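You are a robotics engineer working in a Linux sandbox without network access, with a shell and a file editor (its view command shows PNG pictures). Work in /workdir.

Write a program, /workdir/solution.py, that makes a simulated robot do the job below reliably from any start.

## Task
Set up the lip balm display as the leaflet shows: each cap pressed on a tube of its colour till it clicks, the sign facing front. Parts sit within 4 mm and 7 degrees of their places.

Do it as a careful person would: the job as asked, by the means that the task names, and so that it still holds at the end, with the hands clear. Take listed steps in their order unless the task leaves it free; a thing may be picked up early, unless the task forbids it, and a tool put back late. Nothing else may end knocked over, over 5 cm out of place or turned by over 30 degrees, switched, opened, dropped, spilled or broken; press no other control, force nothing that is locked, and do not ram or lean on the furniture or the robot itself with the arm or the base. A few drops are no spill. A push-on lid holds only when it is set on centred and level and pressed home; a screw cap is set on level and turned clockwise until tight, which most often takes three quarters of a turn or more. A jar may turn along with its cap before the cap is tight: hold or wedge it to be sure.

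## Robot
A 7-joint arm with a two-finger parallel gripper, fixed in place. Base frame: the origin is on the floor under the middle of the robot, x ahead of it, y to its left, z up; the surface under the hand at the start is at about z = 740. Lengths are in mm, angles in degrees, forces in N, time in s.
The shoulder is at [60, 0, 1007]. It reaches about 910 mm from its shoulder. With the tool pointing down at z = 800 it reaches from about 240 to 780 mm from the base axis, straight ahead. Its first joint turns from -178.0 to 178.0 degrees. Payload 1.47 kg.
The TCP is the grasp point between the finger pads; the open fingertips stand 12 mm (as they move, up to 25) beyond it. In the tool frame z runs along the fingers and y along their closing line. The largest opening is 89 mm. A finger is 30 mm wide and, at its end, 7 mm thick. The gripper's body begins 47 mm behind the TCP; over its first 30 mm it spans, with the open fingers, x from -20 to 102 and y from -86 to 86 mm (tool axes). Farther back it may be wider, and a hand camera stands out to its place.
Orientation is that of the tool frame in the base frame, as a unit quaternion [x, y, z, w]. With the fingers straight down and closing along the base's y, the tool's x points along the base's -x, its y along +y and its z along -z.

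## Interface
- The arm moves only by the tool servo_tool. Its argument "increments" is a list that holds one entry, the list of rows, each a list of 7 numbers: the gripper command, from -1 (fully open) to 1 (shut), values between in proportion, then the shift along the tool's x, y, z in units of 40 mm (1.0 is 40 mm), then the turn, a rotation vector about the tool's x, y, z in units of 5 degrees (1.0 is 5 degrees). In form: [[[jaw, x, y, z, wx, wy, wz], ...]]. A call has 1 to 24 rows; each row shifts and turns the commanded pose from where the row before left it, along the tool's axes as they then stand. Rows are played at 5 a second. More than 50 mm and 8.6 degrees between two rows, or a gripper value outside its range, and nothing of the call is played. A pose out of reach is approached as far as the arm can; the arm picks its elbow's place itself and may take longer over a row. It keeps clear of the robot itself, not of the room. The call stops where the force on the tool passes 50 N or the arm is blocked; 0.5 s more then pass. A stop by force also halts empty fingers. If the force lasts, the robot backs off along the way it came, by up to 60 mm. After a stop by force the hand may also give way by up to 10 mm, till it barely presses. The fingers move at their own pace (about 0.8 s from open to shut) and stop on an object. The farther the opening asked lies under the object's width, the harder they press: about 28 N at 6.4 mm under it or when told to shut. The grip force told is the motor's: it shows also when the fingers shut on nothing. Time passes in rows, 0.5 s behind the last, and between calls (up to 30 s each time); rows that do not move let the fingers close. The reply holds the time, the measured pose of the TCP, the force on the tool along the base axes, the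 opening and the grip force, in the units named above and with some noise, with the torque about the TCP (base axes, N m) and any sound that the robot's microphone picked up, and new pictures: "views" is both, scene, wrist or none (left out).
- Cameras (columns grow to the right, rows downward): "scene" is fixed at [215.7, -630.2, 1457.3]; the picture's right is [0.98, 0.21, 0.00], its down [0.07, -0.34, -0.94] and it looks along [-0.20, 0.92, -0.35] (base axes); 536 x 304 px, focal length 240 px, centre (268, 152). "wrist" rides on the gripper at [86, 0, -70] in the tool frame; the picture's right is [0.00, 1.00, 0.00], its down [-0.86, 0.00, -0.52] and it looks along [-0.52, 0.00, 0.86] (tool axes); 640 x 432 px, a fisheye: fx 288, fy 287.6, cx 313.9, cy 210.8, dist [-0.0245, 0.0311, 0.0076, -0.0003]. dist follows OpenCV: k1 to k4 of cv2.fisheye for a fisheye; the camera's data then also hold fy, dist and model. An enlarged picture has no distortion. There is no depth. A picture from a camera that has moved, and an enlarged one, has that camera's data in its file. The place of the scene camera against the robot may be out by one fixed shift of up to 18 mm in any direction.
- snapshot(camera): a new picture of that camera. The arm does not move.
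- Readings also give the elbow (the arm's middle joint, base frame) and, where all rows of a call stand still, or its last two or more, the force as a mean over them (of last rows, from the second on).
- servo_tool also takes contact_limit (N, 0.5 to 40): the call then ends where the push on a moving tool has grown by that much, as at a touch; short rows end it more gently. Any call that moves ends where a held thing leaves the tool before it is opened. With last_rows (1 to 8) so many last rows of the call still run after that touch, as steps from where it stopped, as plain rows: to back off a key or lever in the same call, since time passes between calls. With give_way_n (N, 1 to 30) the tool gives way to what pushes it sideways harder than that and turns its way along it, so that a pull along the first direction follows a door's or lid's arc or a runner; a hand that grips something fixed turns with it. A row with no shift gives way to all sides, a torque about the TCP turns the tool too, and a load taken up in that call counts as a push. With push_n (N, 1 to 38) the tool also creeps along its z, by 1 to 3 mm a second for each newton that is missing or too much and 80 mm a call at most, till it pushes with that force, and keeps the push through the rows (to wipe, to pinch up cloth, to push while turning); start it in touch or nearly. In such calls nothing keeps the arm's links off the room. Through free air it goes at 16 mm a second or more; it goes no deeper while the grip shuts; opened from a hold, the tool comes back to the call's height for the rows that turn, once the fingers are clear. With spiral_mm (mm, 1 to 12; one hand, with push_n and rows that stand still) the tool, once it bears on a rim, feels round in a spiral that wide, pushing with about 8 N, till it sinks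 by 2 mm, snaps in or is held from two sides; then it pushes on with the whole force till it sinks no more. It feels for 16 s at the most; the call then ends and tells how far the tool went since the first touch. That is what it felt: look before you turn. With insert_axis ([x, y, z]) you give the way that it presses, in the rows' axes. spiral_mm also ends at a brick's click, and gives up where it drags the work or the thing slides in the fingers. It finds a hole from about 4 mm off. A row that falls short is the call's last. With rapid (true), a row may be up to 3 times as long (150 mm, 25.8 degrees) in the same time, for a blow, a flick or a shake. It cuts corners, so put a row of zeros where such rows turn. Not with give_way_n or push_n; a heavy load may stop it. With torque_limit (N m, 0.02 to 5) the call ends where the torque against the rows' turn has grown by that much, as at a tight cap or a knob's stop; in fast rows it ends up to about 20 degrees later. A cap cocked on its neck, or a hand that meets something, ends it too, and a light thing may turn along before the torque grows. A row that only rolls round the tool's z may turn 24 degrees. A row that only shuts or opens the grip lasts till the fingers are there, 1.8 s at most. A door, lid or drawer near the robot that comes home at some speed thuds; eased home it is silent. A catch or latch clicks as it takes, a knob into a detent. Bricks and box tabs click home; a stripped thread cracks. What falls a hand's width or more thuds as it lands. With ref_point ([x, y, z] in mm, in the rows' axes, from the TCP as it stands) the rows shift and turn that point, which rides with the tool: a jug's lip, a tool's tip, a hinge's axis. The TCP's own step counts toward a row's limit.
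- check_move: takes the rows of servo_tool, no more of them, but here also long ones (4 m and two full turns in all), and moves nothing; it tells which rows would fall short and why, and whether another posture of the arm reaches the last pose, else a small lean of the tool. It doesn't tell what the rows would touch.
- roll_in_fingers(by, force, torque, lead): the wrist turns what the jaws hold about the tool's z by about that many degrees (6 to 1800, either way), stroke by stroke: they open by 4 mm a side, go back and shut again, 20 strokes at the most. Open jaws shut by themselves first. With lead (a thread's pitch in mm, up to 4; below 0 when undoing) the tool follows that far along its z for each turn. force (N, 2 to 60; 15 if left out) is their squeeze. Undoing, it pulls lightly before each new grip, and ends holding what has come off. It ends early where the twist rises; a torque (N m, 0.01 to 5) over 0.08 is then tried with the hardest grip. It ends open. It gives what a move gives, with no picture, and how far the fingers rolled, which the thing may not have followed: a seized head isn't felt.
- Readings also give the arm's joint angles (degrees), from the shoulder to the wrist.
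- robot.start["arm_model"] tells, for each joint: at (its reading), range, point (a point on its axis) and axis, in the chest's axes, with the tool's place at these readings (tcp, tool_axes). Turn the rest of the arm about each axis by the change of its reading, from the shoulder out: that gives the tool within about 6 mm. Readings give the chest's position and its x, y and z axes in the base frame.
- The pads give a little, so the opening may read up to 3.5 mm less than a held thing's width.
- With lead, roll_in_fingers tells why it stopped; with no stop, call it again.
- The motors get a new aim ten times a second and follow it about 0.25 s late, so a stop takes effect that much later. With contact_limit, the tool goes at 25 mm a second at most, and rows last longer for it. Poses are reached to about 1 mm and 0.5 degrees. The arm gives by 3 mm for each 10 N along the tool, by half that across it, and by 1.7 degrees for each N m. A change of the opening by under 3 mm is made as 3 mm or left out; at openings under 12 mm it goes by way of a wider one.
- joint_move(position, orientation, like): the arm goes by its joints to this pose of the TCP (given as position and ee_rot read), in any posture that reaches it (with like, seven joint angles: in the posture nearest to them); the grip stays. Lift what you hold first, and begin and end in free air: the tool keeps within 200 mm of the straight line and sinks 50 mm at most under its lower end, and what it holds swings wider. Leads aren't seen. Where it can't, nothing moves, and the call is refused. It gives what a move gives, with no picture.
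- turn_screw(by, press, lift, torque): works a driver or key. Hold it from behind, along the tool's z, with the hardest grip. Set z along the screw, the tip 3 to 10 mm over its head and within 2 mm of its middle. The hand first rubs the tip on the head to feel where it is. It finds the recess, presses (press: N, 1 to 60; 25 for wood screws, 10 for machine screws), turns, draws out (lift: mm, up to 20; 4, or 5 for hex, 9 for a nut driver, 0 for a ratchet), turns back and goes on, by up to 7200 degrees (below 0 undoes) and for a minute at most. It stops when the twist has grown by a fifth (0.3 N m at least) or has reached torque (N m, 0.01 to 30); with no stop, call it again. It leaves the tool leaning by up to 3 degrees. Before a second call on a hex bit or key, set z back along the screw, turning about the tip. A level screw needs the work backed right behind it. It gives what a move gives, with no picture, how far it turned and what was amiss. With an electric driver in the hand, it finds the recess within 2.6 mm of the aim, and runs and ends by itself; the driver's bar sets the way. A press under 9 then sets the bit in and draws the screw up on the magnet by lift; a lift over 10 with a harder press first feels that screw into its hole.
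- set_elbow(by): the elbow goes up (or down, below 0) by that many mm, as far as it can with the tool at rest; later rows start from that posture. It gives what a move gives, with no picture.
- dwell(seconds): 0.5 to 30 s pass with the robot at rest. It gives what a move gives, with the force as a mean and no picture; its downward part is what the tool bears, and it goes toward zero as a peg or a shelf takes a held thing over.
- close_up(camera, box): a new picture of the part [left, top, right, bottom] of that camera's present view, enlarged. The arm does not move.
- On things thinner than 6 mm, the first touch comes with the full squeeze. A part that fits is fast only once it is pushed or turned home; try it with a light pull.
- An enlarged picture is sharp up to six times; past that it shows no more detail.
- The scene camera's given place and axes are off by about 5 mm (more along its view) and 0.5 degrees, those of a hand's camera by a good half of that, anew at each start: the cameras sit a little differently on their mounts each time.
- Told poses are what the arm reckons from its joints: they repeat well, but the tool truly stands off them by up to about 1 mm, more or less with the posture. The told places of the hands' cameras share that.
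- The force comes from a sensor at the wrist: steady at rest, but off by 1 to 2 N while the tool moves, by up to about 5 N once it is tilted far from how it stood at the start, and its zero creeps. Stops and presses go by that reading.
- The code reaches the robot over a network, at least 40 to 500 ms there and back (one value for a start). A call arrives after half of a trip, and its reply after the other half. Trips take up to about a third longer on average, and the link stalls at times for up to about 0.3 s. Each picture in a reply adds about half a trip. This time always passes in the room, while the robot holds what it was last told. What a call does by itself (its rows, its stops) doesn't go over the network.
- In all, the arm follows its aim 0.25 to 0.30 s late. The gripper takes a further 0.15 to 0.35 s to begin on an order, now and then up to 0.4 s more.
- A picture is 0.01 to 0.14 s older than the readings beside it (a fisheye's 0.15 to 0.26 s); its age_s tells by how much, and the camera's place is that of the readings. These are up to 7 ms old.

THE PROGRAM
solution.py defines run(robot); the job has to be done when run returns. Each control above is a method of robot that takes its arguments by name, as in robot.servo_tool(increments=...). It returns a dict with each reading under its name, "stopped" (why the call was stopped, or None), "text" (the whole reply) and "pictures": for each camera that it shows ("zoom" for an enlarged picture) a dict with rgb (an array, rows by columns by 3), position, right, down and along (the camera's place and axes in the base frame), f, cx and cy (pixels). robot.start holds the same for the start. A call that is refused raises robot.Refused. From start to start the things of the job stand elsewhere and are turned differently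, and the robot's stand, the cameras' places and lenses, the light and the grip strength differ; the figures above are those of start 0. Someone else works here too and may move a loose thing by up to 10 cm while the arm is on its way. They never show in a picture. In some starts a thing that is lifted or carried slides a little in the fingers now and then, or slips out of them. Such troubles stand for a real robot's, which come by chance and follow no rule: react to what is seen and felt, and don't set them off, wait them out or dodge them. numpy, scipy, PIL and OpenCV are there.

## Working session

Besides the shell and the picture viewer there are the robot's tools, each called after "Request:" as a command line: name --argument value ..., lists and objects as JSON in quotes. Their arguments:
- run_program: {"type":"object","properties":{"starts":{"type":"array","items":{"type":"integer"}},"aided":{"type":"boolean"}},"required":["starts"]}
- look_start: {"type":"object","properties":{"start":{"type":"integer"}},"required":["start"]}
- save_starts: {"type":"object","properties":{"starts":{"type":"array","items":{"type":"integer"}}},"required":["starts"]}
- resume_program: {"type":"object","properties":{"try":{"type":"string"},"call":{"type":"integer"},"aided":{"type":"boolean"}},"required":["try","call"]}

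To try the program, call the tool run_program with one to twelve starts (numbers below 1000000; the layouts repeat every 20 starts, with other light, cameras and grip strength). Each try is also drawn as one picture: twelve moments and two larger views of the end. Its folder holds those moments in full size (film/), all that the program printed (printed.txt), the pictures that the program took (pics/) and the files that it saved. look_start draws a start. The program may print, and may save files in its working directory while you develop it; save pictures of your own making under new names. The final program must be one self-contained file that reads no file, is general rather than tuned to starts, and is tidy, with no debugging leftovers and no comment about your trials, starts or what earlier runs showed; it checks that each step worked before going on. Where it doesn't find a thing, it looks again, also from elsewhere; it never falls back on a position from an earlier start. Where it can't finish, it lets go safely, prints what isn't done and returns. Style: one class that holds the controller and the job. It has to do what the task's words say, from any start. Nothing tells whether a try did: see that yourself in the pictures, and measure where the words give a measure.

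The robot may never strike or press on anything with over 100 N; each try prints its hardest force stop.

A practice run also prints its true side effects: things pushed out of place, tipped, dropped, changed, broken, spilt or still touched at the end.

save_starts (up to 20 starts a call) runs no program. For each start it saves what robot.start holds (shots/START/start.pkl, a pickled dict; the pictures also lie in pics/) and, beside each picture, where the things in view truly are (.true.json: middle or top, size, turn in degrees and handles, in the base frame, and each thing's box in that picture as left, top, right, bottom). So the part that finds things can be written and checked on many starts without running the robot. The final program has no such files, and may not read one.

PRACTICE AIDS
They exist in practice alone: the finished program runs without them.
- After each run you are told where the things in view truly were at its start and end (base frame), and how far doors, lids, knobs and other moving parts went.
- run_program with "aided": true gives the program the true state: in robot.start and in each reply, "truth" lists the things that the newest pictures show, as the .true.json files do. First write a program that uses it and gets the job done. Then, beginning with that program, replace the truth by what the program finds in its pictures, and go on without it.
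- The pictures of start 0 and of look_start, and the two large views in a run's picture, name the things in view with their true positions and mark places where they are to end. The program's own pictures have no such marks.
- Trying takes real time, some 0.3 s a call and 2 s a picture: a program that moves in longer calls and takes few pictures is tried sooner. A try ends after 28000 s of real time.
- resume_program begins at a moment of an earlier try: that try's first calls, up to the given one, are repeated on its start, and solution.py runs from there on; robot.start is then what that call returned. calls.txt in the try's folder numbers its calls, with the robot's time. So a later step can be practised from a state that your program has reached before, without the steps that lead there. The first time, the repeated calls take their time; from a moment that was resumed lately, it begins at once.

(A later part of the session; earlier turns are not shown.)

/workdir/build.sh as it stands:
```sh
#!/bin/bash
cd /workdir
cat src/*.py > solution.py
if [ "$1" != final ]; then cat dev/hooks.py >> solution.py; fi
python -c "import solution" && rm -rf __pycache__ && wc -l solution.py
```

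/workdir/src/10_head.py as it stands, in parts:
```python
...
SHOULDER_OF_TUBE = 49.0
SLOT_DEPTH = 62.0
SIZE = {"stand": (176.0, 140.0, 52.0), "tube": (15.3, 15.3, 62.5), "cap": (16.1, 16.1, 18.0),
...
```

```bash
cd /workdir; cat -n src/50_job.py | sed -n 290,540p; cat dev/hooks.py dev/ed.py dev/v.py dev/lib.py
```

```text
   290	            best = min(best, (cost + self.easiest(places(hold), hold)[0], (hand, hold)), key=lambda option: option[0])
   291	        if best[1] is None:
   292	            raise RuntimeError(f"the {part.kind} can't be gripped where it is")
   293	        return best[1]
   294	
   295	    def pick(self, part, places):
   296	        """Takes the part, looking at it on the way and again just before the fingers go round it."""
   297	        self.jaws = OPEN
   298	        self.travel(self.overhead(self.choose_grip(part, places)[0]))
   299	        self.sight(part, 24)
   300	        hand, hold = self.choose_grip(part, places)
   301	        if np.linalg.norm(turn_of(inverse(hand) @ self.aim)) > 20:
   302	            self.travel(self.overhead(hand))
   303	        self.move(raised(hand, corners_of(box_of(part))[:, 2].max() + 16 - apply(hand, HAND)[:, 2].min()), 20)
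   304	        self.sight(part, 10)
   305	        hand, hold = min(grips(part), key=lambda grip: np.linalg.norm((grip[0] - hand) * (100, 100, 100, 1)))
   306	        if self.easiest(places(hold), hold)[0] == np.inf:
   307	            raise RuntimeError(f"the {part.kind} needs another grip")
   308	        self.move(raised(hand, self.aim[2, 3] - hand[2, 3] - 8), 10)
   309	        if self.feel_to(hand, 2 if lying(part) else 4):
   310	            if self.hand[2, 3] > hand[2, 3] + 3:
   311	                raise RuntimeError(f"the fingers met something on the way to the {part.kind}")
   312	            self.move(raised(self.aim, 1.5))
   313	        self.set_jaws(0)
   314	        if abs(self.opening - WIDTHS[part.kind]) > 2:
   315	            raise RuntimeError(f"the fingers missed the {part.kind}")
   316	        self.loose = [other for other in self.loose if other is not part]
   317	        self.held, self.hold = part, pose((inverse(self.hand) @ hand)[:3, 3] * (1, 0, 1)) @ hold
   318	        lift, part.sunk = part.sunk + 8, 0
   319	        self.move(raised(self.aim, lift), 5)
   320	
   321	    def release(self):
   322	        """Opens the fingers and draws them up clear of the part."""
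   323	        part, self.held = self.held, None
   324	        self.set_jaws(OPEN)
   325	        top = corners_of(box_of(part, self.hand @ self.hold))[:, 2].max()
   326	        self.move(raised(self.aim, top + 16 - apply(self.hand, HAND)[:, 2].min()), 8)
   327	
   328	    def measure_hold(self, view):
   329	        """Finds how the part sits in the fingers: much as it was taken, or else slid and turned."""
   330	        if abs(self.opening - WIDTHS[self.held.kind]) > 2:
   331	            raise RuntimeError(f"the {self.held.kind} has left the fingers")
   332	        pads = view.hand @ pose((0, 0, GRIPS[self.held.kind][1]))
   333	        within = inverse(pads) @ view.hand @ self.hold
   334	        place, quality = locate(view, self.held, [pads @ within], grid(span(3, 0.5), span(1, 0.5), [0]) @ pads[:3, :3].T,
   335	                                0.7, (1.5, 0.5, 0.1, 0.3, 0.3, 0.4), pads)
   336	        if quality < 0.8:
   337	            places = [pads @ pose(turn=(0, tilt, 0)) @ within for tilt in span(16, 2)]
   338	            slid, better = locate(view, self.held, places, grid(span(10, 1), [0], span(14, 1)) @ pads[:3, :3].T,
   339	                                  1, (2, 0.5, 2, 0.3, 2, 0.4), pads, 6)
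   340	            if better > quality + 0.1:
   341	                place, quality = slid, better
   342	        self.hold = inverse(view.hand) @ place
   343	        return quality
   344	
   345	    def measure_stand(self, view):
   346	        place, quality = locate(view, self.stand, [self.stand.pose], grid(span(4, 1), span(4, 1), [0]), 1,
   347	                                (2, 2, 0.01, 0.01, 0.01, 0.3), count=1)
   348	        if quality < 0.4:
   349	            raise RuntimeError("the stand is not where it was")
   350	        self.stand.pose = place
   351	
   352	    def measure_seated(self, view, step):
   353	        """The pose of the step's part in the stand, or None if it isn't there."""
   354	        part = self.seated(step)
   355	        place, quality = locate(view, part, [part.pose], grid(span(3, 1), span(3, 1), [0]), 1,
   356	                                (2, 2, 0.01, 0.5, 0.5, 2), count=2)
   357	        return place if quality > 0.6 else None
   358	
   359	    def aim_at(self, step, seat):
   360	        """Looks at the held part and its seat in one picture; gives the hand's pose that seats it."""
   361	        part = self.held
   362	        rim = seat[:3, 3] + SINKS[part.kind] * UP
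   363	        view = self.close_up(np.vstack([corners_of(box_of(part, self.hand @ self.hold)), ring(rim, 25, 8)[0]]), 8)
   364	        self.measure_hold(view)
   365	        if part.kind == "cap":
   366	            tube = self.measure_seated(view, self.steps[self.steps.index(step) - len(COLUMNS)])
   367	            if tube is None:
   368	                raise RuntimeError("the tube is not in its hole")
   369	            target = apply(tube, (0, 0, SIZE["tube"][2] - 3))
   370	        else:
   371	            self.measure_stand(view)
   372	            target = (self.stand.pose @ step.seat)[:3, 3]
   373	        return shifted(seat, (target - seat[:3, 3]) * (1, 1, 0)) @ inverse(self.hold)
   374	
   375	    def spiral(self):
   376	        self.play([self.aim] * 5, push_n=8, spiral_mm=3, insert_axis=(-self.hand[2, :3]).tolist())
   377	
   378	    def set_in(self, step):
   379	        """Sets the held part into its seat and lets go of it."""
   380	        depth = SINKS[step.kind]
   381	        seat = self.easiest(all_turns(step.kind, self.seated(step).pose), self.hold)[1]
   382	        goal = seat @ inverse(self.hold)
   383	        self.travel(raised(goal, depth + 20))
   384	        for _ in range(3):
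   385	            goal = self.aim_at(step, seat)
   386	            self.move(raised(goal, depth + 4), 8)
   387	            self.feel_to(raised(goal, -3))
   388	            if self.hand[2, 3] - goal[2, 3] > 4:
   389	                self.spiral()
   390	                self.feel_to(raised(self.aim, goal[2, 3] - 3 - self.aim[2, 3]))
   391	            if self.hand[2, 3] - goal[2, 3] < 4:
   392	                return self.release()
   393	            self.move(raised(self.aim, goal[2, 3] + depth + 20 - self.aim[2, 3]), 8)
   394	        raise RuntimeError(f"the {step.kind} won't go in")
   395	
   396	    def press_cap(self, step, place):
   397	        """Presses the cap home with the shut fingertips."""
   398	        top = place[:3, 3] + SIZE["cap"][2] * UP
   399	        touch = hand_pose(top + FINGERTIP * UP, hand_yaw(self.hand))
   400	        self.move(raised(touch, 16))
   401	        self.set_jaws(0)
   402	        for force in (20, 26, 32):
   403	            self.move(raised(touch, 5), 5)
   404	            self.feel_to(raised(touch, -GIVE * force - 3), 1, force)
   405	            if "snap" in self.heard:
   406	                break
   407	        self.move(raised(touch, 20), 8)
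   408	        self.set_jaws(OPEN)
   409	
   410	    def inspect(self, step):
   411	        """The part's pose in its seat, seen from above, or None if it isn't there."""
   412	        part = self.seated(step)
   413	        view = self.close_up(corners_of(box_of(part)), 15)
   414	        return self.measure_seated(view, step)
   415	
   416	    def free_spots(self, near):
   417	        """Spots of bare table with room round them, those nearest to a point first."""
   418	        self.travel(self.viewpoint(near, azimuth(pose(near)), 340, 10))
   419	        view, boxes = self.overview(), self.obstacles(pose(near))
   420	        around = np.vstack([ring((0, 0, 0), radius, 12)[0] for radius in (24, 34, 44)])
   421	        spots = grid(span(160, 20), span(160, 20), [0]) + (*near[:2], TABLE)
   422	        spots = [spot for spot in spots if 300 < gap(pose(spot), pose(SHOULDER)) < 640
   423	                 and sample(colour_map(view, "table"), project(view, spot + around)).mean() > 0.9
   424	                 and min(distance(spot, box) for box in boxes) > 35]
   425	        return sorted(spots, key=lambda spot: np.linalg.norm(spot - near))[:12]
   426	
   427	    def set_down(self, places):
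   428	        """Lowers the held part at the easiest of these places till it rests, and lets go."""
   429	        cost, place = self.easiest(places, self.hold)
   430	        if cost == np.inf:
   431	            raise RuntimeError(f"there is no room to set the {self.held.kind} down")
   432	        goal = place @ inverse(self.hold)
   433	        self.travel(raised(goal, 25))
   434	        self.feel_to(raised(goal, 6), 3, 4)
   435	        self.feel_to(raised(goal, -4), 1, 3)
   436	        self.release()
   437	        return place
   438	
   439	    def hollowness(self, cap, end):
   440	        """How dark the lying cap's end (0 its foot, 1 its top) looks against its side."""
   441	        point, outward = apply(cap.pose, (0, 0, end * SIZE["cap"][2])), heading(cap.pose[:3, 2]) + 180 * (1 - end)
   442	        hands = [self.viewpoint(point, outward + turn, 230, -12) for turn in (0, 20, -20, 40, -40)]
   443	        self.travel(next((hand for hand in hands if strain(hand, self.obstacles()) < np.inf), hands[0]))
   444	        view = self.close_up(point, 30)
   445	        place = locate(view, cap, [cap.pose], grid(span(6, 1), span(6, 1), [0]), 1, (2, 2, 0.01, 0.01, 0.01, 6))[0]
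   446	        disc = apply(place, np.vstack([ring((0, 0, end * SIZE["cap"][2]), radius, 12)[0] for radius in (2, 4, 6)]))
   447	        side = middle_of(cap, place) + SIZE["cap"][0] / 2 * UP + np.outer(span(4, 1), place[:3, 2])
   448	        return 1 - sample(view.image, project(view, disc)).mean() / sample(view.image, project(view, side)).mean()
   449	
   450	    def stand_up(self, part):
   451	        """Takes a lying part and stands it on the table."""
   452	        spots = self.free_spots(middle_of(part))
   453	        if part.kind == "cap" and self.hollowness(part, 1) > self.hollowness(part, 0):
   454	            part.pose = part.pose @ pose((0, 0, SIZE["cap"][2]), (180, 0, 0))
   455	
   456	        def places(hold):
   457	            return [place for spot in spots[:4] for place in standing_places(part.kind, hold, spot)]
   458	        self.pick(part, places)
   459	        part.pose = upright((*self.set_down(places(self.hold))[:2, 3], TABLE))
   460	        self.loose.append(part)
   461	
   462	    def fetch(self, step):
   463	        parts = [part for part in self.loose if (part.kind, part.colour) == (step.kind, step.colour)]
   464	        if not parts:
   465	            raise RuntimeError(f"no {step.kind} is in sight")
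   466	        part = min(parts, key=lambda part: (lying(part), np.linalg.norm(part.pose[:3, 3] - SHOULDER)))
   467	        if lying(part):
   468	            self.stand_up(part)
   469	        self.pick(part, lambda hold: all_turns(step.kind, self.seated(step).pose))
   470	
   471	    def look_at_seat(self, step):
   472	        """Goes over the step's seat and tells whether its part is there."""
   473	        point = middle_of(self.seated(step)) + SIZE[step.kind][2] / 2 * UP
   474	        yaws = heading(self.stand.pose[:3, 0]) + np.array([-90, -60, -120, -30, -150])
   475	        hands = [hand_pose(point + 60 * UP, yaw) for yaw in yaws]
   476	        self.travel(self.overhead(next(hand for hand in hands if abs(wrist_roll(hand)) < WRIST_ROLL)))
   477	        return self.inspect(step) is not None
   478	
   479	    def put_down(self):
   480	        """Leaves the held part on bare table, or the sign where it came from."""
   481	        part = self.held
   482	        if part.kind == "sign":
   483	            self.set_down([upright(part.pose[:3, 3], heading(part.pose[:3, 0]))])
   484	        else:
   485	            spots = self.free_spots(part.pose[:3, 3])
   486	            self.set_down([place for spot in spots[:4] for place in standing_places(part.kind, self.hold, spot)])
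   487	
   488	    def recover(self, keep):
   489	        """Gets clear after a setback and looks round anew; a held part is kept or put down."""
   490	        if self.held and abs(self.opening - WIDTHS[self.held.kind]) > 2:
   491	            self.held = None
   492	        if not self.held:
   493	            self.set_jaws(OPEN)
   494	        self.move(self.overhead(self.aim), 10)
   495	        self.find_stand()
   496	        if self.held and not keep:
   497	            self.put_down()
   498	
   499	    def do_step(self, step, again):
   500	        if self.held or not (again and self.look_at_seat(step)):
   501	            if again and not self.held:
   502	                self.take_stock()
   503	            if not self.held:
   504	                self.fetch(step)
   505	            self.heard = ""
   506	            self.set_in(step)
   507	        place = self.inspect(step)
   508	        if place is None:
   509	            raise RuntimeError(f"the {step.kind} is not in its place")
   510	        if step.kind == "cap" and "snap" not in self.heard:
   511	            self.press_cap(step, place)
   512	            if "snap" not in self.heard:
   513	                raise RuntimeError("the cap did not click")
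   514	        step.done = True
   515	
   516	    def run(self):
   517	        self.unwind()
   518	        self.find_stand()
   519	        self.calibrate_camera()
   520	        self.take_stock()
   521	        for step in self.steps:
   522	            for attempt in range(4):
   523	                try:
   524	                    if attempt:
   525	                        self.recover(keep=attempt % 2)
   526	                    self.do_step(step, attempt > 0)
   527	                    break
   528	                except RuntimeError as setback:
   529	                    print(f"{step.name}: {setback}")
   530	            else:
   531	                return
   532	        self.travel(raised(self.overhead(self.aim), 40))
   533	
   534	
   535	def run(robot):
   536	    DisplayJob(robot).run()


# ================================================================ development hooks
import pickle, time as _time
np.set_printoptions(precision=2, suppress=True, linewidth=200)
_LOG = open("log.txt", "w"); _S = SimpleNamespace(n=0, job=None, truth=[], t=0, depth=0, view=None)
def log(*a): print(f"[{_S.t:6.1f}]" + "  " * _S.depth, *a, file=_LOG, flush=True)
def desc(P): return "none" if P is None else f"{P[:3,3].round(1)} yaw {heading(P[:3,0]):.1f} lean {lean_of(P):.1f}"
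class _Robot:
    def __init__(s, r): s.r = r; s.start = r.start; s.Refused = r.Refused; s.calls = 0
    def __getattr__(s, name):
        def call(**k):
            o = getattr(s.r, name)(**k); s.calls += 1; _S.t = o.get("time_s", _S.t)
            if o.get("truth"): _S.truth = o["truth"]
            opts = {a: b for a, b in k.items() if a not in ("increments", "insert_axis")}
            if name == "servo_tool" and (o["stopped"] or opts or o.get("heard")):
                log("call", s.calls, opts, "p", o["position"], "F", o["wrist_force"], "w", o["gripper_width"], "q7", o["joint angles"][6], "|", (o["stopped"] or "").replace("the force on the tool changed by as much as was asked","touch").replace("stopped in ","").split("; the commanded")[0][:260], "|", o.get("heard") or "")
            return o
        return call
_make_view = make_view
def make_view(*a):
    v = _make_view(*a); _S.n += 1; v.n = _S.n; v.truth = _S.truth
    d = {k: x for k, x in vars(v).items() if k not in ("image", "cache", "rgb")}
    d["png"] = cv2.imencode(".jpg", v.rgb[..., ::-1], [cv2.IMWRITE_JPEG_QUALITY, 96])[1]; d["white"] = a[2]
    pickle.dump(d, open(f"v{v.n:03d}.pkl", "wb")); return v
_FITS = []
_NAMES = {"tube": "lip balm", "cap": "balm cap", "post": "sign post", "sign": "display sign", "stand": "display stand"}
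def _note(tag, view, part, P, q):
    c = apply(P, (0, 0, SIZE[part.kind][2] / 2)); T = [t for t in view.truth if _NAMES[part.kind] in t["name"]]; e = ""
    if T and q > 0.3:
        t = min(T, key=lambda t: np.linalg.norm(c - t["centre"])); e = f"err {(c - t['centre']).round(1)} tilt {t['tilt']} yaw {t['yaw']}"
    if tag != "loc" or part is not getattr(_S.job, "held", None) and (q > 0.5 or _S.depth > 1): log(tag, f"v{view.n}", part.kind, part.colour or "", desc(P), f"q {q:.2f}", e)
    _FITS.append((tag, view.n, part.kind, part.colour, part.sunk, P, q)); pickle.dump(_FITS, open("fits.pkl", "wb"))
_locate = locate
def locate(view, part, *a, **k):
    P, q = _locate(view, part, *a, **k); _note("loc", view, part, P, q); return P, q
def _trace(name):
    f = getattr(DisplayJob, name)
    def g(self, *a, **k):
        log(">", name, *[getattr(x, "name", None) or getattr(x, "kind", "") for x in a], "call", self.robot.calls); _S.depth += 1; _S.job = self
        try: return f(self, *a, **k)
        except RuntimeError as e: log("!!", e); raise
        finally: _S.depth -= 1
    setattr(DisplayJob, name, g)
for _n in ("find_stand calibrate_camera take_stock do_step pick set_in press_cap inspect release spiral stand_up put_down recover").split():
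    if hasattr(DisplayJob, _n): _trace(_n)
_mh = DisplayJob.measure_hold
def measure_hold(self, view, *a, **k):
    before = self.hold; q = _mh(self, view, *a, **k); _note("hold", view, self.held, view.hand @ self.hold, q or 0)
    log("   hold", before[:3, 3], "->", self.hold[:3, 3], "turn", turn_of(self.hold @ inverse(before))); return q
DisplayJob.measure_hold = measure_hold
_cc = DisplayJob.calibrate_camera
def calibrate_camera(self):
    _cc(self); log("mount", self.mount[:3, 3], turn_of(self.mount), desc(self.stand.pose))
DisplayJob.calibrate_camera = calibrate_camera
_run = run
def run(robot):
    t = _time.process_time()
    try: _run(_Robot(robot))
    finally: log("end cpu", round(_time.process_time() - t))

_ho = DisplayJob.hollowness
def hollowness(self, *a):
    h = _ho(self, *a); log("hollowness", a[1], round(float(h), 2)); return h
DisplayJob.hollowness = hollowness
def sub(p,a,b):
    s=open(p).read(); assert s.count(a)>=1,(p,a); open(p,'w').write(s.replace(a,b))
def between(p,a,b,new):
    s=open(p).read(); i=s.index(a); j=s.index(b,i) if b else len(s); open(p,'w').write(s[:i]+new+s[j:])
V='src/30_vision.py'; J='src/50_job.py'; P='src/40_plan.py'; H='src/10_head.py'; S='src/20_shapes.py'; D='dev/hooks.py'
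# usage: v.py START:n,n,n [START:n ...] [size]   -> dev/out.png with the fits drawn
exec(open('/workdir/dev/lib.py').read())
ims=[];size=500
for a in sys.argv[1:]:
    if ':' not in a: size=int(a); continue
    s,ns=a.split(':'); F=raw(rundir(s),'fits')
    for n in ns.split(','):
        v=lv(s,n); im=draw(v,[(Part(k,c,sunk=su),P) for tag,m,k,c,su,P,q in F if m==int(n) and q>0.35])
        cv2.putText(im,f'{s[-8:]}:{n}',(8,24),0,0.8,(0,255,255),2); ims.append(im)
sheet(ims,3 if len(ims)!=4 else 2,size)
import pickle,glob,time,sys,os
for f in sorted(glob.glob('/workdir/src/*.py')): exec(compile(open(f).read(),f,'exec'))
np.set_printoptions(precision=2,suppress=True,linewidth=200)
def Part(kind,colour=None,pose=None,sunk=0): return SimpleNamespace(kind=kind,colour=colour,pose=pose,sunk=sunk)
def raw(d,n): return pickle.load(open(f'{d}/{n}.pkl','rb'))
def getview(d,n,mount=np.eye(4),white=None):
    r=raw(d,n); pic=list(r['pics'].values())[0]; H=pose(r['p']); H[:3,:3]=r['R']
    if white is None: white=table_colour(pic['rgb'])
    return make_view(pic,mount,white,H,r['o']['gripper_width'])
def rundir(s): return s if '/' in str(s) else sorted(glob.glob(f'/workdir/runs/*_start{s}'))[-1]
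def lv(d,n):
    r=raw(rundir(d),f'v{int(n):03d}'); rgb=cv2.imdecode(r.pop('png'),1)[...,::-1]
    return SimpleNamespace(**r,rgb=rgb,image=(rgb/r['white']).astype(np.float32),cache={})
def draw(view,items,im=None):
    im=np.clip(view.image[...,::-1]*150,0,255).astype(np.uint8).copy() if im is None else im
    for part,place in items:
        _,P,_=seen_edges(view,part,place); h=hidden(view,P,middle_of(part,place))
        for a,k in zip(project(view,P),h):
            if abs(a).max()<5000: cv2.circle(im,tuple(np.round(a*8).astype(int)),8,(255,128,0) if k else (0,0,255),-1,cv2.LINE_AA,shift=3)
    return im
def sheet(ims,k=3,size=640,name='/workdir/dev/out.png'):
    ims=[cv2.copyMakeBorder(i,0,max(0,640-i.shape[0]),0,max(0,640-i.shape[1]),0) for i in ims]
    ims=[cv2.resize(i,(size,size),interpolation=cv2.INTER_AREA) for i in ims]
    k=min(k,len(ims))
    while len(ims)%k: ims.append(ims[0]*0)
    cv2.imwrite(name,np.vstack([np.hstack(ims[i:i+k]) for i in range(0,len(ims),k)]))
def desc(P): return f'{P[:3,3].round(2)} yaw {heading(P[:3,0]):.2f} lean {lean_of(P):.2f}'
```

```bash
cd /workdir; sed -i 's/^SLOT_DEPTH = 62.0/SLOT_DEPTH = 47.0/' src/10_head.py; ./build.sh; ls runs | tail -5; ls runs/016_start0; grep -v "loc " runs/016_start0/log.txt | tail -60 | cut -c1-260
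```

```text
1210 solution.py
012_start0
013_start0
014_start0
015_start0
016_start0
calls.txt
film
film.png
fits.pkl
log.txt
pics
printed.txt
solution.py
v001.pkl
v002.pkl
v003.pkl
v004.pkl
v005.pkl
v006.pkl
v007.pkl
v008.pkl
v009.pkl
v010.pkl
v011.pkl
v012.pkl
v013.pkl
v014.pkl
v015.pkl
v016.pkl
v017.pkl
v018.pkl
v019.pkl
v020.pkl
v021.pkl
v022.pkl
v023.pkl
v024.pkl
v025.pkl
v026.pkl
v027.pkl
v028.pkl
v029.pkl
v030.pkl
v031.pkl
v032.pkl
v033.pkl
v034.pkl
v035.pkl
v036.pkl
v037.pkl
v038.pkl
v039.pkl
v040.pkl
v041.pkl
v042.pkl
v043.pkl
v044.pkl
v045.pkl
v046.pkl
v047.pkl
v048.pkl
v049.pkl
v050.pkl
v051.pkl
v052.pkl
v053.pkl
v054.pkl
v055.pkl
v056.pkl
v057.pkl
v058.pkl
v059.pkl
v060.pkl
v061.pkl
v062.pkl
v063.pkl
v064.pkl
v065.pkl
v066.pkl
v067.pkl
v068.pkl
v069.pkl
v070.pkl
v071.pkl
v072.pkl
v073.pkl
v074.pkl
v075.pkl
v076.pkl
v077.pkl
v078.pkl
v079.pkl
v080.pkl
v081.pkl
v082.pkl
v083.pkl
v084.pkl
v085.pkl
v086.pkl
v087.pkl
v088.pkl
v089.pkl
v090.pkl
v091.pkl
v092.pkl
v093.pkl
v094.pkl
v095.pkl
v096.pkl
v097.pkl
v098.pkl
v099.pkl
v100.pkl
v101.pkl
v102.pkl
v103.pkl
v104.pkl
v105.pkl
v106.pkl
v107.pkl
v108.pkl
v109.pkl
v110.pkl
v111.pkl
[ 826.0]     hold v90 sign  [397.3 286.7 906.5] yaw -144.1 lean 0.4 q 0.97 err [ 1.1  0.7 -0.5] tilt 0 yaw -144.0
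[ 826.0]        hold [ 2.04  0.26 72.27] -> [ 2.04  0.23 72.27] turn [-0.04  0.1   0.05]
[ 834.0]     call 393 {'contact_limit': 5.0} p [395.1, 285.7, 915.4] F [0.2, 0.0, -0.3] w 2.7 q7 5.1 |  | 
[ 836.0]     call 394 {'contact_limit': 5.0} p [395.7, 286.3, 911.8] F [0.0, 0.2, 0.4] w 2.7 q7 5.0 | row 6: touch | 
[ 836.0]     > spiral call 394
[ 853.5]       call 395 {'push_n': 8, 'spiral_mm': 3} p [398.3, 286.1, 911.4] F [-3.1, -0.1, 7.9] w 3.0 q7 4.0 |  | 
[ 855.1]     call 396 {'contact_limit': 5.0} p [398.5, 285.2, 911.6] F [-1.2, 0.2, 1.3] w 2.7 q7 3.9 | row 4: touch | 
[ 858.0]     hold v91 sign  [400.7 284.9 906.3] yaw -143.9 lean 0.1 q 0.95 err [ 0.6 -0.1 -0.7] tilt 0 yaw -144.0
[ 858.0]        hold [ 2.04  0.23 72.27] -> [ 2.06  0.6  72.26] turn [ 0.08  0.11 -0.03]
[ 866.2]     call 400 {'contact_limit': 5.0} p [395.9, 284.9, 914.7] F [0.2, 0.1, -0.2] w 2.7 q7 4.8 |  | 
[ 868.1]     call 401 {'contact_limit': 5.0} p [396.3, 285.5, 911.7] F [0.1, 0.1, 0.2] w 2.7 q7 4.8 | row 5: touch | 
[ 868.1]     > spiral call 401
[ 885.6]       call 402 {'push_n': 8, 'spiral_mm': 3} p [398.8, 284.7, 911.3] F [-1.6, 1.3, 7.7] w 3.0 q7 5.2 |  | 
[ 887.1]     call 403 {'contact_limit': 5.0} p [398.9, 284.5, 911.5] F [-1.5, 0.8, 1.1] w 2.7 q7 4.4 | row 3: touch | 
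[ 890.1]     hold v92 sign  [400.7 283.  906.7] yaw -144.4 lean 0.1 q 0.94 err [ 0.6  0.  -1.3] tilt 0 yaw -144.0
[ 890.1]        hold [ 2.06  0.6  72.26] -> [ 2.3   0.2  72.25] turn [-0.    0.12  0.13]
[ 898.2]     call 407 {'contact_limit': 5.0} p [395.6, 286.1, 914.7] F [-0.1, -0.1, -0.2] w 2.7 q7 5.0 |  | 
[ 900.1]     call 408 {'contact_limit': 5.0} p [395.7, 285.7, 911.7] F [0.0, 0.1, -0.1] w 2.7 q7 5.0 | row 5: touch | 
[ 900.1]     > spiral call 408
[ 917.6]       call 409 {'push_n': 8, 'spiral_mm': 3} p [398.8, 285.4, 911.2] F [-2.1, 0.1, 7.7] w 3.0 q7 4.2 |  | 
[ 919.2]     call 410 {'contact_limit': 5.0} p [398.8, 284.6, 911.5] F [-1.1, 0.8, 0.6] w 2.7 q7 4.4 | row 4: touch | 
[ 922.1]     !! the sign won't go in
[ 922.1]   !! the sign won't go in
[ 922.1] > recover call 411
[ 923.4]   > find_stand call 412
[ 925.7]   > put_down call 414
[ 933.9]     call 416 {} p [589.6, 269.1, 885.9] F [0.0, -0.2, 0.1] w 0.0 q7 -121.4 | row 5: the held thing left the tool | 
[ 933.9]     !! a move fell short (stopped in row 5: the held thing left the tool; the commanded pose is now the measured one)
[ 933.9]   !! a move fell short (stopped in row 5: the held thing left the tool; the commanded pose is now the measured one)
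[ 933.9] > recover call 416
[ 938.1]   > find_stand call 418
[ 942.6] > do_step sign  call 420
[ 948.6]   > inspect sign call 421
[ 948.6]   > take_stock call 422
[ 966.8]   > pick sign  call 436
[ 982.5]     call 442 {'contact_limit': 5.0} p [589.6, 271.5, 817.6] F [-0.3, 0.0, -0.2] w 24.7 q7 -126.1 |  | 
[ 986.7]   > set_in sign call 444
[ 992.9]     hold v109 sign  [399.3 288.4 907.5] yaw -144.3 lean 0.0 q 0.97 err [0.3 0.4 0.5] tilt 0 yaw -144.0
[ 992.9]        hold [ 0.72 -0.   71.7 ] -> [ 2.18  0.03 71.7 ] turn [ 0.07  0.05 -0.05]
[ 997.4]     call 449 {'contact_limit': 5.0} p [395.8, 286.2, 958.3] F [-0.2, -0.2, -0.4] w 2.7 q7 8.9 | row 5: touch | 
[ 997.4]     > spiral call 449
[1017.7]       call 450 {'push_n': 8, 'spiral_mm': 3} p [394.8, 287.2, 911.7] F [1.0, -2.7, 7.3] w 2.7 q7 7.9 |  | 
[1019.2]     call 451 {'contact_limit': 5.0} p [394.7, 286.9, 911.8] F [0.6, -1.2, 1.0] w 2.7 q7 7.8 | row 3: touch | 
[1022.0]     hold v110 sign  [395.1 287.5 906.3] yaw -145.5 lean 0.1 q 0.95 err [1.1 0.5 0.3] tilt 0 yaw -146.0
[1022.0]        hold [ 2.18  0.03 71.7 ] -> [ 2.05  0.27 71.7 ] turn [-0.06  0.01 -0.01]
[1030.1]     call 455 {'contact_limit': 5.0} p [394.2, 284.7, 914.1] F [0.0, 0.3, -0.8] w 2.7 q7 6.1 |  | 
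[1031.8]     call 456 {'contact_limit': 5.0} p [394.4, 284.7, 911.8] F [0.0, 0.2, 0.4] w 2.7 q7 6.1 | row 4: touch | 
[1031.8]     > spiral call 456
[1049.4]       call 457 {'push_n': 8, 'spiral_mm': 3} p [397.1, 287.2, 911.8] F [-1.6, -2.4, 7.6] w 3.0 q7 4.7 |  | 
[1050.7]     call 458 {'contact_limit': 5.0} p [397.0, 287.4, 912.1] F [-1.6, -1.8, 1.5] w 2.7 q7 5.2 | row 2: touch | 
[1053.6]     hold v111 sign  [398.7 288.7 906.8] yaw -144.2 lean 0.3 q 0.92 err [0.7 0.6 0.8] tilt 0 yaw -144.0
[1053.6]        hold [ 2.05  0.27 71.7 ] -> [ 2.09  0.31 71.7 ] turn [-0.01  0.03  0.01]
[1061.7]     call 462 {'contact_limit': 5.0} p [394.7, 285.4, 913.4] F [0.1, -0.1, -0.4] w 2.7 q7 6.0 |  | 
[1063.5]     call 463 {'contact_limit': 5.0} p [394.8, 285.5, 911.7] F [0.0, 0.0, 0.4] w 2.7 q7 5.9 | row 4: touch | 
[1063.5]     > spiral call 463
[1081.0]       call 464 {'push_n': 8, 'spiral_mm': 3} p [398.4, 284.0, 911.5] F [-1.4, 1.6, 6.5] w 2.7 q7 5.1 |  | 
[1082.4]     call 465 {'contact_limit': 5.0} p [398.6, 283.7, 911.7] F [-1.1, 1.0, 0.8] w 2.7 q7 5.0 | row 3: touch | 
[1085.3]     !! the sign won't go in
[1085.3]   !! the sign won't go in
[1085.3] end cpu 42
```

Request:
run_program --starts '[0,22,23]' --aided true

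```text
start 0: the program ran to its end; ended at 662 s after 341 calls; force stops 0; side effects: none; picture: runs/017_start0/film.png
truly, at the start (base frame, mm): display stand middle [365.0, 326.0, 766.0], turned -143.0 degrees; mint lip balm middle [205.0, 370.0, 776.0], turned -90.0 degrees; rose lip balm middle [140.0, 349.0, 776.0], turned -65.0 degrees; honey lip balm middle [190.0, 436.0, 776.0], turned -40.0 degrees; mint lip balm middle [180.0, 326.0, 776.0], turned -15.0 degrees; rose lip balm middle [230.0, 413.0, 776.0], turned 10.0 degrees; honey lip balm middle [165.0, 392.0, 776.0], turned 35.0 degrees; sign post middle [543.0, 265.0, 806.0], turned -42.0 degrees; sign post middle [588.0, 225.0, 806.0], turned -132.0 degrees; display sign middle [590.0, 272.0, 781.0], turned -42.0 degrees; balm cap middle [385.0, 122.0, 757.0], turned 131.0 degrees; balm cap middle [490.0, 154.0, 757.0], turned 131.0 degrees; balm cap middle [452.0, 121.0, 757.0], turned 131.0 degrees; balm cap middle [460.0, 188.0, 757.0], turned 131.0 degrees; balm cap middle [420.0, 170.0, 757.0], turned -45.0 degrees; balm cap middle [400.0, 91.0, 757.0], turned 29.0 degrees
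truly, at the end (base frame, mm): display stand middle [365.0, 326.0, 766.0], turned -143.0 degrees; mint lip balm middle [374.0, 390.0, 781.0], turned -24.0 degrees; rose lip balm middle [366.0, 325.0, 803.0], turned -94.0 degrees; honey lip balm middle [301.0, 335.0, 781.0], turned 17.0 degrees; mint lip balm middle [402.0, 352.0, 803.0], turned -113.0 degrees; rose lip balm middle [337.0, 363.0, 781.0], turned 18.0 degrees; honey lip balm middle [330.0, 298.0, 803.0], turned -62.0 degrees; sign post middle [449.0, 327.0, 824.0], turned -143.0 degrees; sign post middle [340.0, 246.0, 825.0], turned 37.0 degrees; display sign middle [395.0, 287.0, 875.0], turned -144.0 degrees; balm cap middle [402.0, 352.0, 830.0], turned -151.0 degrees; balm cap middle [337.0, 363.0, 808.0], turned -94.0 degrees; balm cap middle [301.0, 335.0, 808.0], turned -120.0 degrees; balm cap middle [374.0, 390.0, 808.0], turned -99.0 degrees; balm cap middle [366.0, 325.0, 830.0], turned -16.0 degrees; balm cap middle [330.0, 298.0, 830.0], turned 73.0 degrees

start 22: the program ran to its end; ended at 619 s after 386 calls; force stops 0; side effects: none; picture: runs/017_start22/film.png
truly, at the start (base frame, mm): display stand middle [520.0, 234.0, 766.0], turned -46.0 degrees; mint lip balm middle [348.0, 297.0, 776.0], turned -131.0 degrees; rose lip balm middle [286.0, 324.0, 776.0], turned -106.0 degrees; honey lip balm middle [381.0, 357.0, 776.0], turned -81.0 degrees; mint lip balm middle [301.0, 281.0, 776.0], turned -56.0 degrees; rose lip balm middle [396.0, 313.0, 776.0], turned -31.0 degrees; honey lip balm middle [333.0, 341.0, 776.0], turned -6.0 degrees; sign post middle [701.0, 168.0, 806.0], turned -60.0 degrees; sign post middle [731.0, 116.0, 806.0],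 turned -150.0 degrees; display sign middle [748.0, 160.0, 781.0], turned -60.0 degrees; balm cap middle [511.0, 76.0, 748.0], turned 102.0 degrees; balm cap middle [658.0, 34.0, 757.0], turned 118.0 degrees; balm cap middle [614.0, 10.0, 757.0], turned 118.0 degrees; balm cap middle [637.0, 74.0, 757.0], turned 118.0 degrees; balm cap middle [593.0, 50.0, 757.0], turned 118.0 degrees; balm cap middle [570.0, -14.0, 757.0], turned 118.0 degrees
truly, at the end (base frame, mm): display stand middle [520.0, 234.0, 766.0], turned -46.0 degrees; mint lip balm middle [457.0, 235.0, 781.0], turned -131.0 degrees; rose lip balm middle [522.0, 235.0, 803.0], turned -169.0 degrees; honey lip balm middle [520.0, 170.0, 781.0], turned -82.0 degrees; mint lip balm middle [491.0, 267.0, 803.0], turned -138.0 degrees; rose lip balm middle [489.0, 203.0, 781.0], turned -62.0 degrees; honey lip balm middle [554.0, 203.0, 803.0], turned -140.0 degrees; sign post middle [508.0, 317.0, 824.0], turned -46.0 degrees; sign post middle [604.0, 220.0, 824.0], turned 134.0 degrees; display sign middle [556.0, 269.0, 875.0], turned -46.0 degrees; balm cap middle [457.0, 235.0, 808.0], turned -158.0 degrees; balm cap middle [489.0, 203.0, 808.0], turned 169.0 degrees; balm cap middle [520.0, 170.0, 808.0], turned 161.0 degrees; balm cap middle [491.0, 267.0, 830.0], turned -168.0 degrees; balm cap middle [522.0, 235.0, 830.0], turned 82.0 degrees; balm cap middle [554.0, 203.0, 830.0], turned 97.0 degrees

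start 23: the program ran to its end; ended at 662 s after 359 calls; force stops 0; side effects: none; picture: runs/017_start23/film.png
truly, at the start (base frame, mm): display stand middle [481.0, 425.0, 766.0], turned -28.0 degrees; mint lip balm middle [279.0, 496.0, 776.0], turned -83.0 degrees; rose lip balm middle [217.0, 468.0, 776.0], turned -58.0 degrees; honey lip balm middle [257.0, 560.0, 776.0], turned -33.0 degrees; mint lip balm middle [260.0, 450.0, 776.0], turned -8.0 degrees; rose lip balm middle [299.0, 541.0, 776.0], turned 17.0 degrees; honey lip balm middle [237.0, 514.0, 776.0], turned 42.0 degrees; sign post middle [664.0, 341.0, 806.0], turned -59.0 degrees; sign post middle [695.0, 290.0, 806.0], turned -149.0 degrees; display sign middle [711.0, 334.0, 781.0], turned -59.0 degrees; balm cap middle [462.0, 203.0, 757.0], turned 133.0 degrees; balm cap middle [566.0, 238.0, 757.0], turned 133.0 degrees; balm cap middle [530.0, 203.0, 757.0], turned 133.0 degrees; balm cap middle [513.0, 271.0, 757.0], turned 45.0 degrees; balm cap middle [498.0, 237.0, 757.0], turned 133.0 degrees; balm cap middle [493.0, 169.0, 757.0], turned 133.0 degrees
truly, at the end (base frame, mm): display stand middle [481.0, 425.0, 766.0], turned -28.0 degrees; mint lip balm middle [420.0, 407.0, 781.0], turned -82.0 degrees; rose lip balm middle [482.0, 427.0, 803.0], turned -130.0 degrees; honey lip balm middle [499.0, 365.0, 781.0], turned -41.0 degrees; mint lip balm middle [442.0, 449.0, 803.0], turned -85.0 degrees; rose lip balm middle [460.0, 386.0, 781.0], turned 64.0 degrees; honey lip balm middle [522.0, 406.0, 803.0], turned 56.0 degrees; sign post middle [444.0, 502.0, 824.0], turned -28.0 degrees; sign post middle [564.0, 437.0, 824.0], turned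 152.0 degrees; display sign middle [505.0, 470.0, 875.0], turned -28.0 degrees; balm cap middle [442.0, 449.0, 830.0], turned 174.0 degrees; balm cap middle [460.0, 386.0, 808.0], turned 174.0 degrees; balm cap middle [499.0, 365.0, 808.0], turned 173.0 degrees; balm cap middle [420.0, 407.0, 808.0], turned 81.0 degrees; balm cap middle [482.0, 427.0, 830.0], turned 98.0 degrees; balm cap middle [522.0, 406.0, 830.0], turned 99.0 degrees
```

```bash
cd /workdir; for d in runs/017*; do echo == $d; cat $d/printed.txt; grep -E "!!|hollow|end cpu|left the|thud" $d/log.txt | cut -c1-200; done
```

```text
== runs/017_start0
[ 661.7] end cpu 27
== runs/017_start22
[ 366.4]     hollowness 1 -0.02
[ 374.1]     hollowness 0 0.85
[ 618.9] end cpu 34
== runs/017_start23
[ 661.9] end cpu 29
```

View /workdir/runs/017_start22/film.png

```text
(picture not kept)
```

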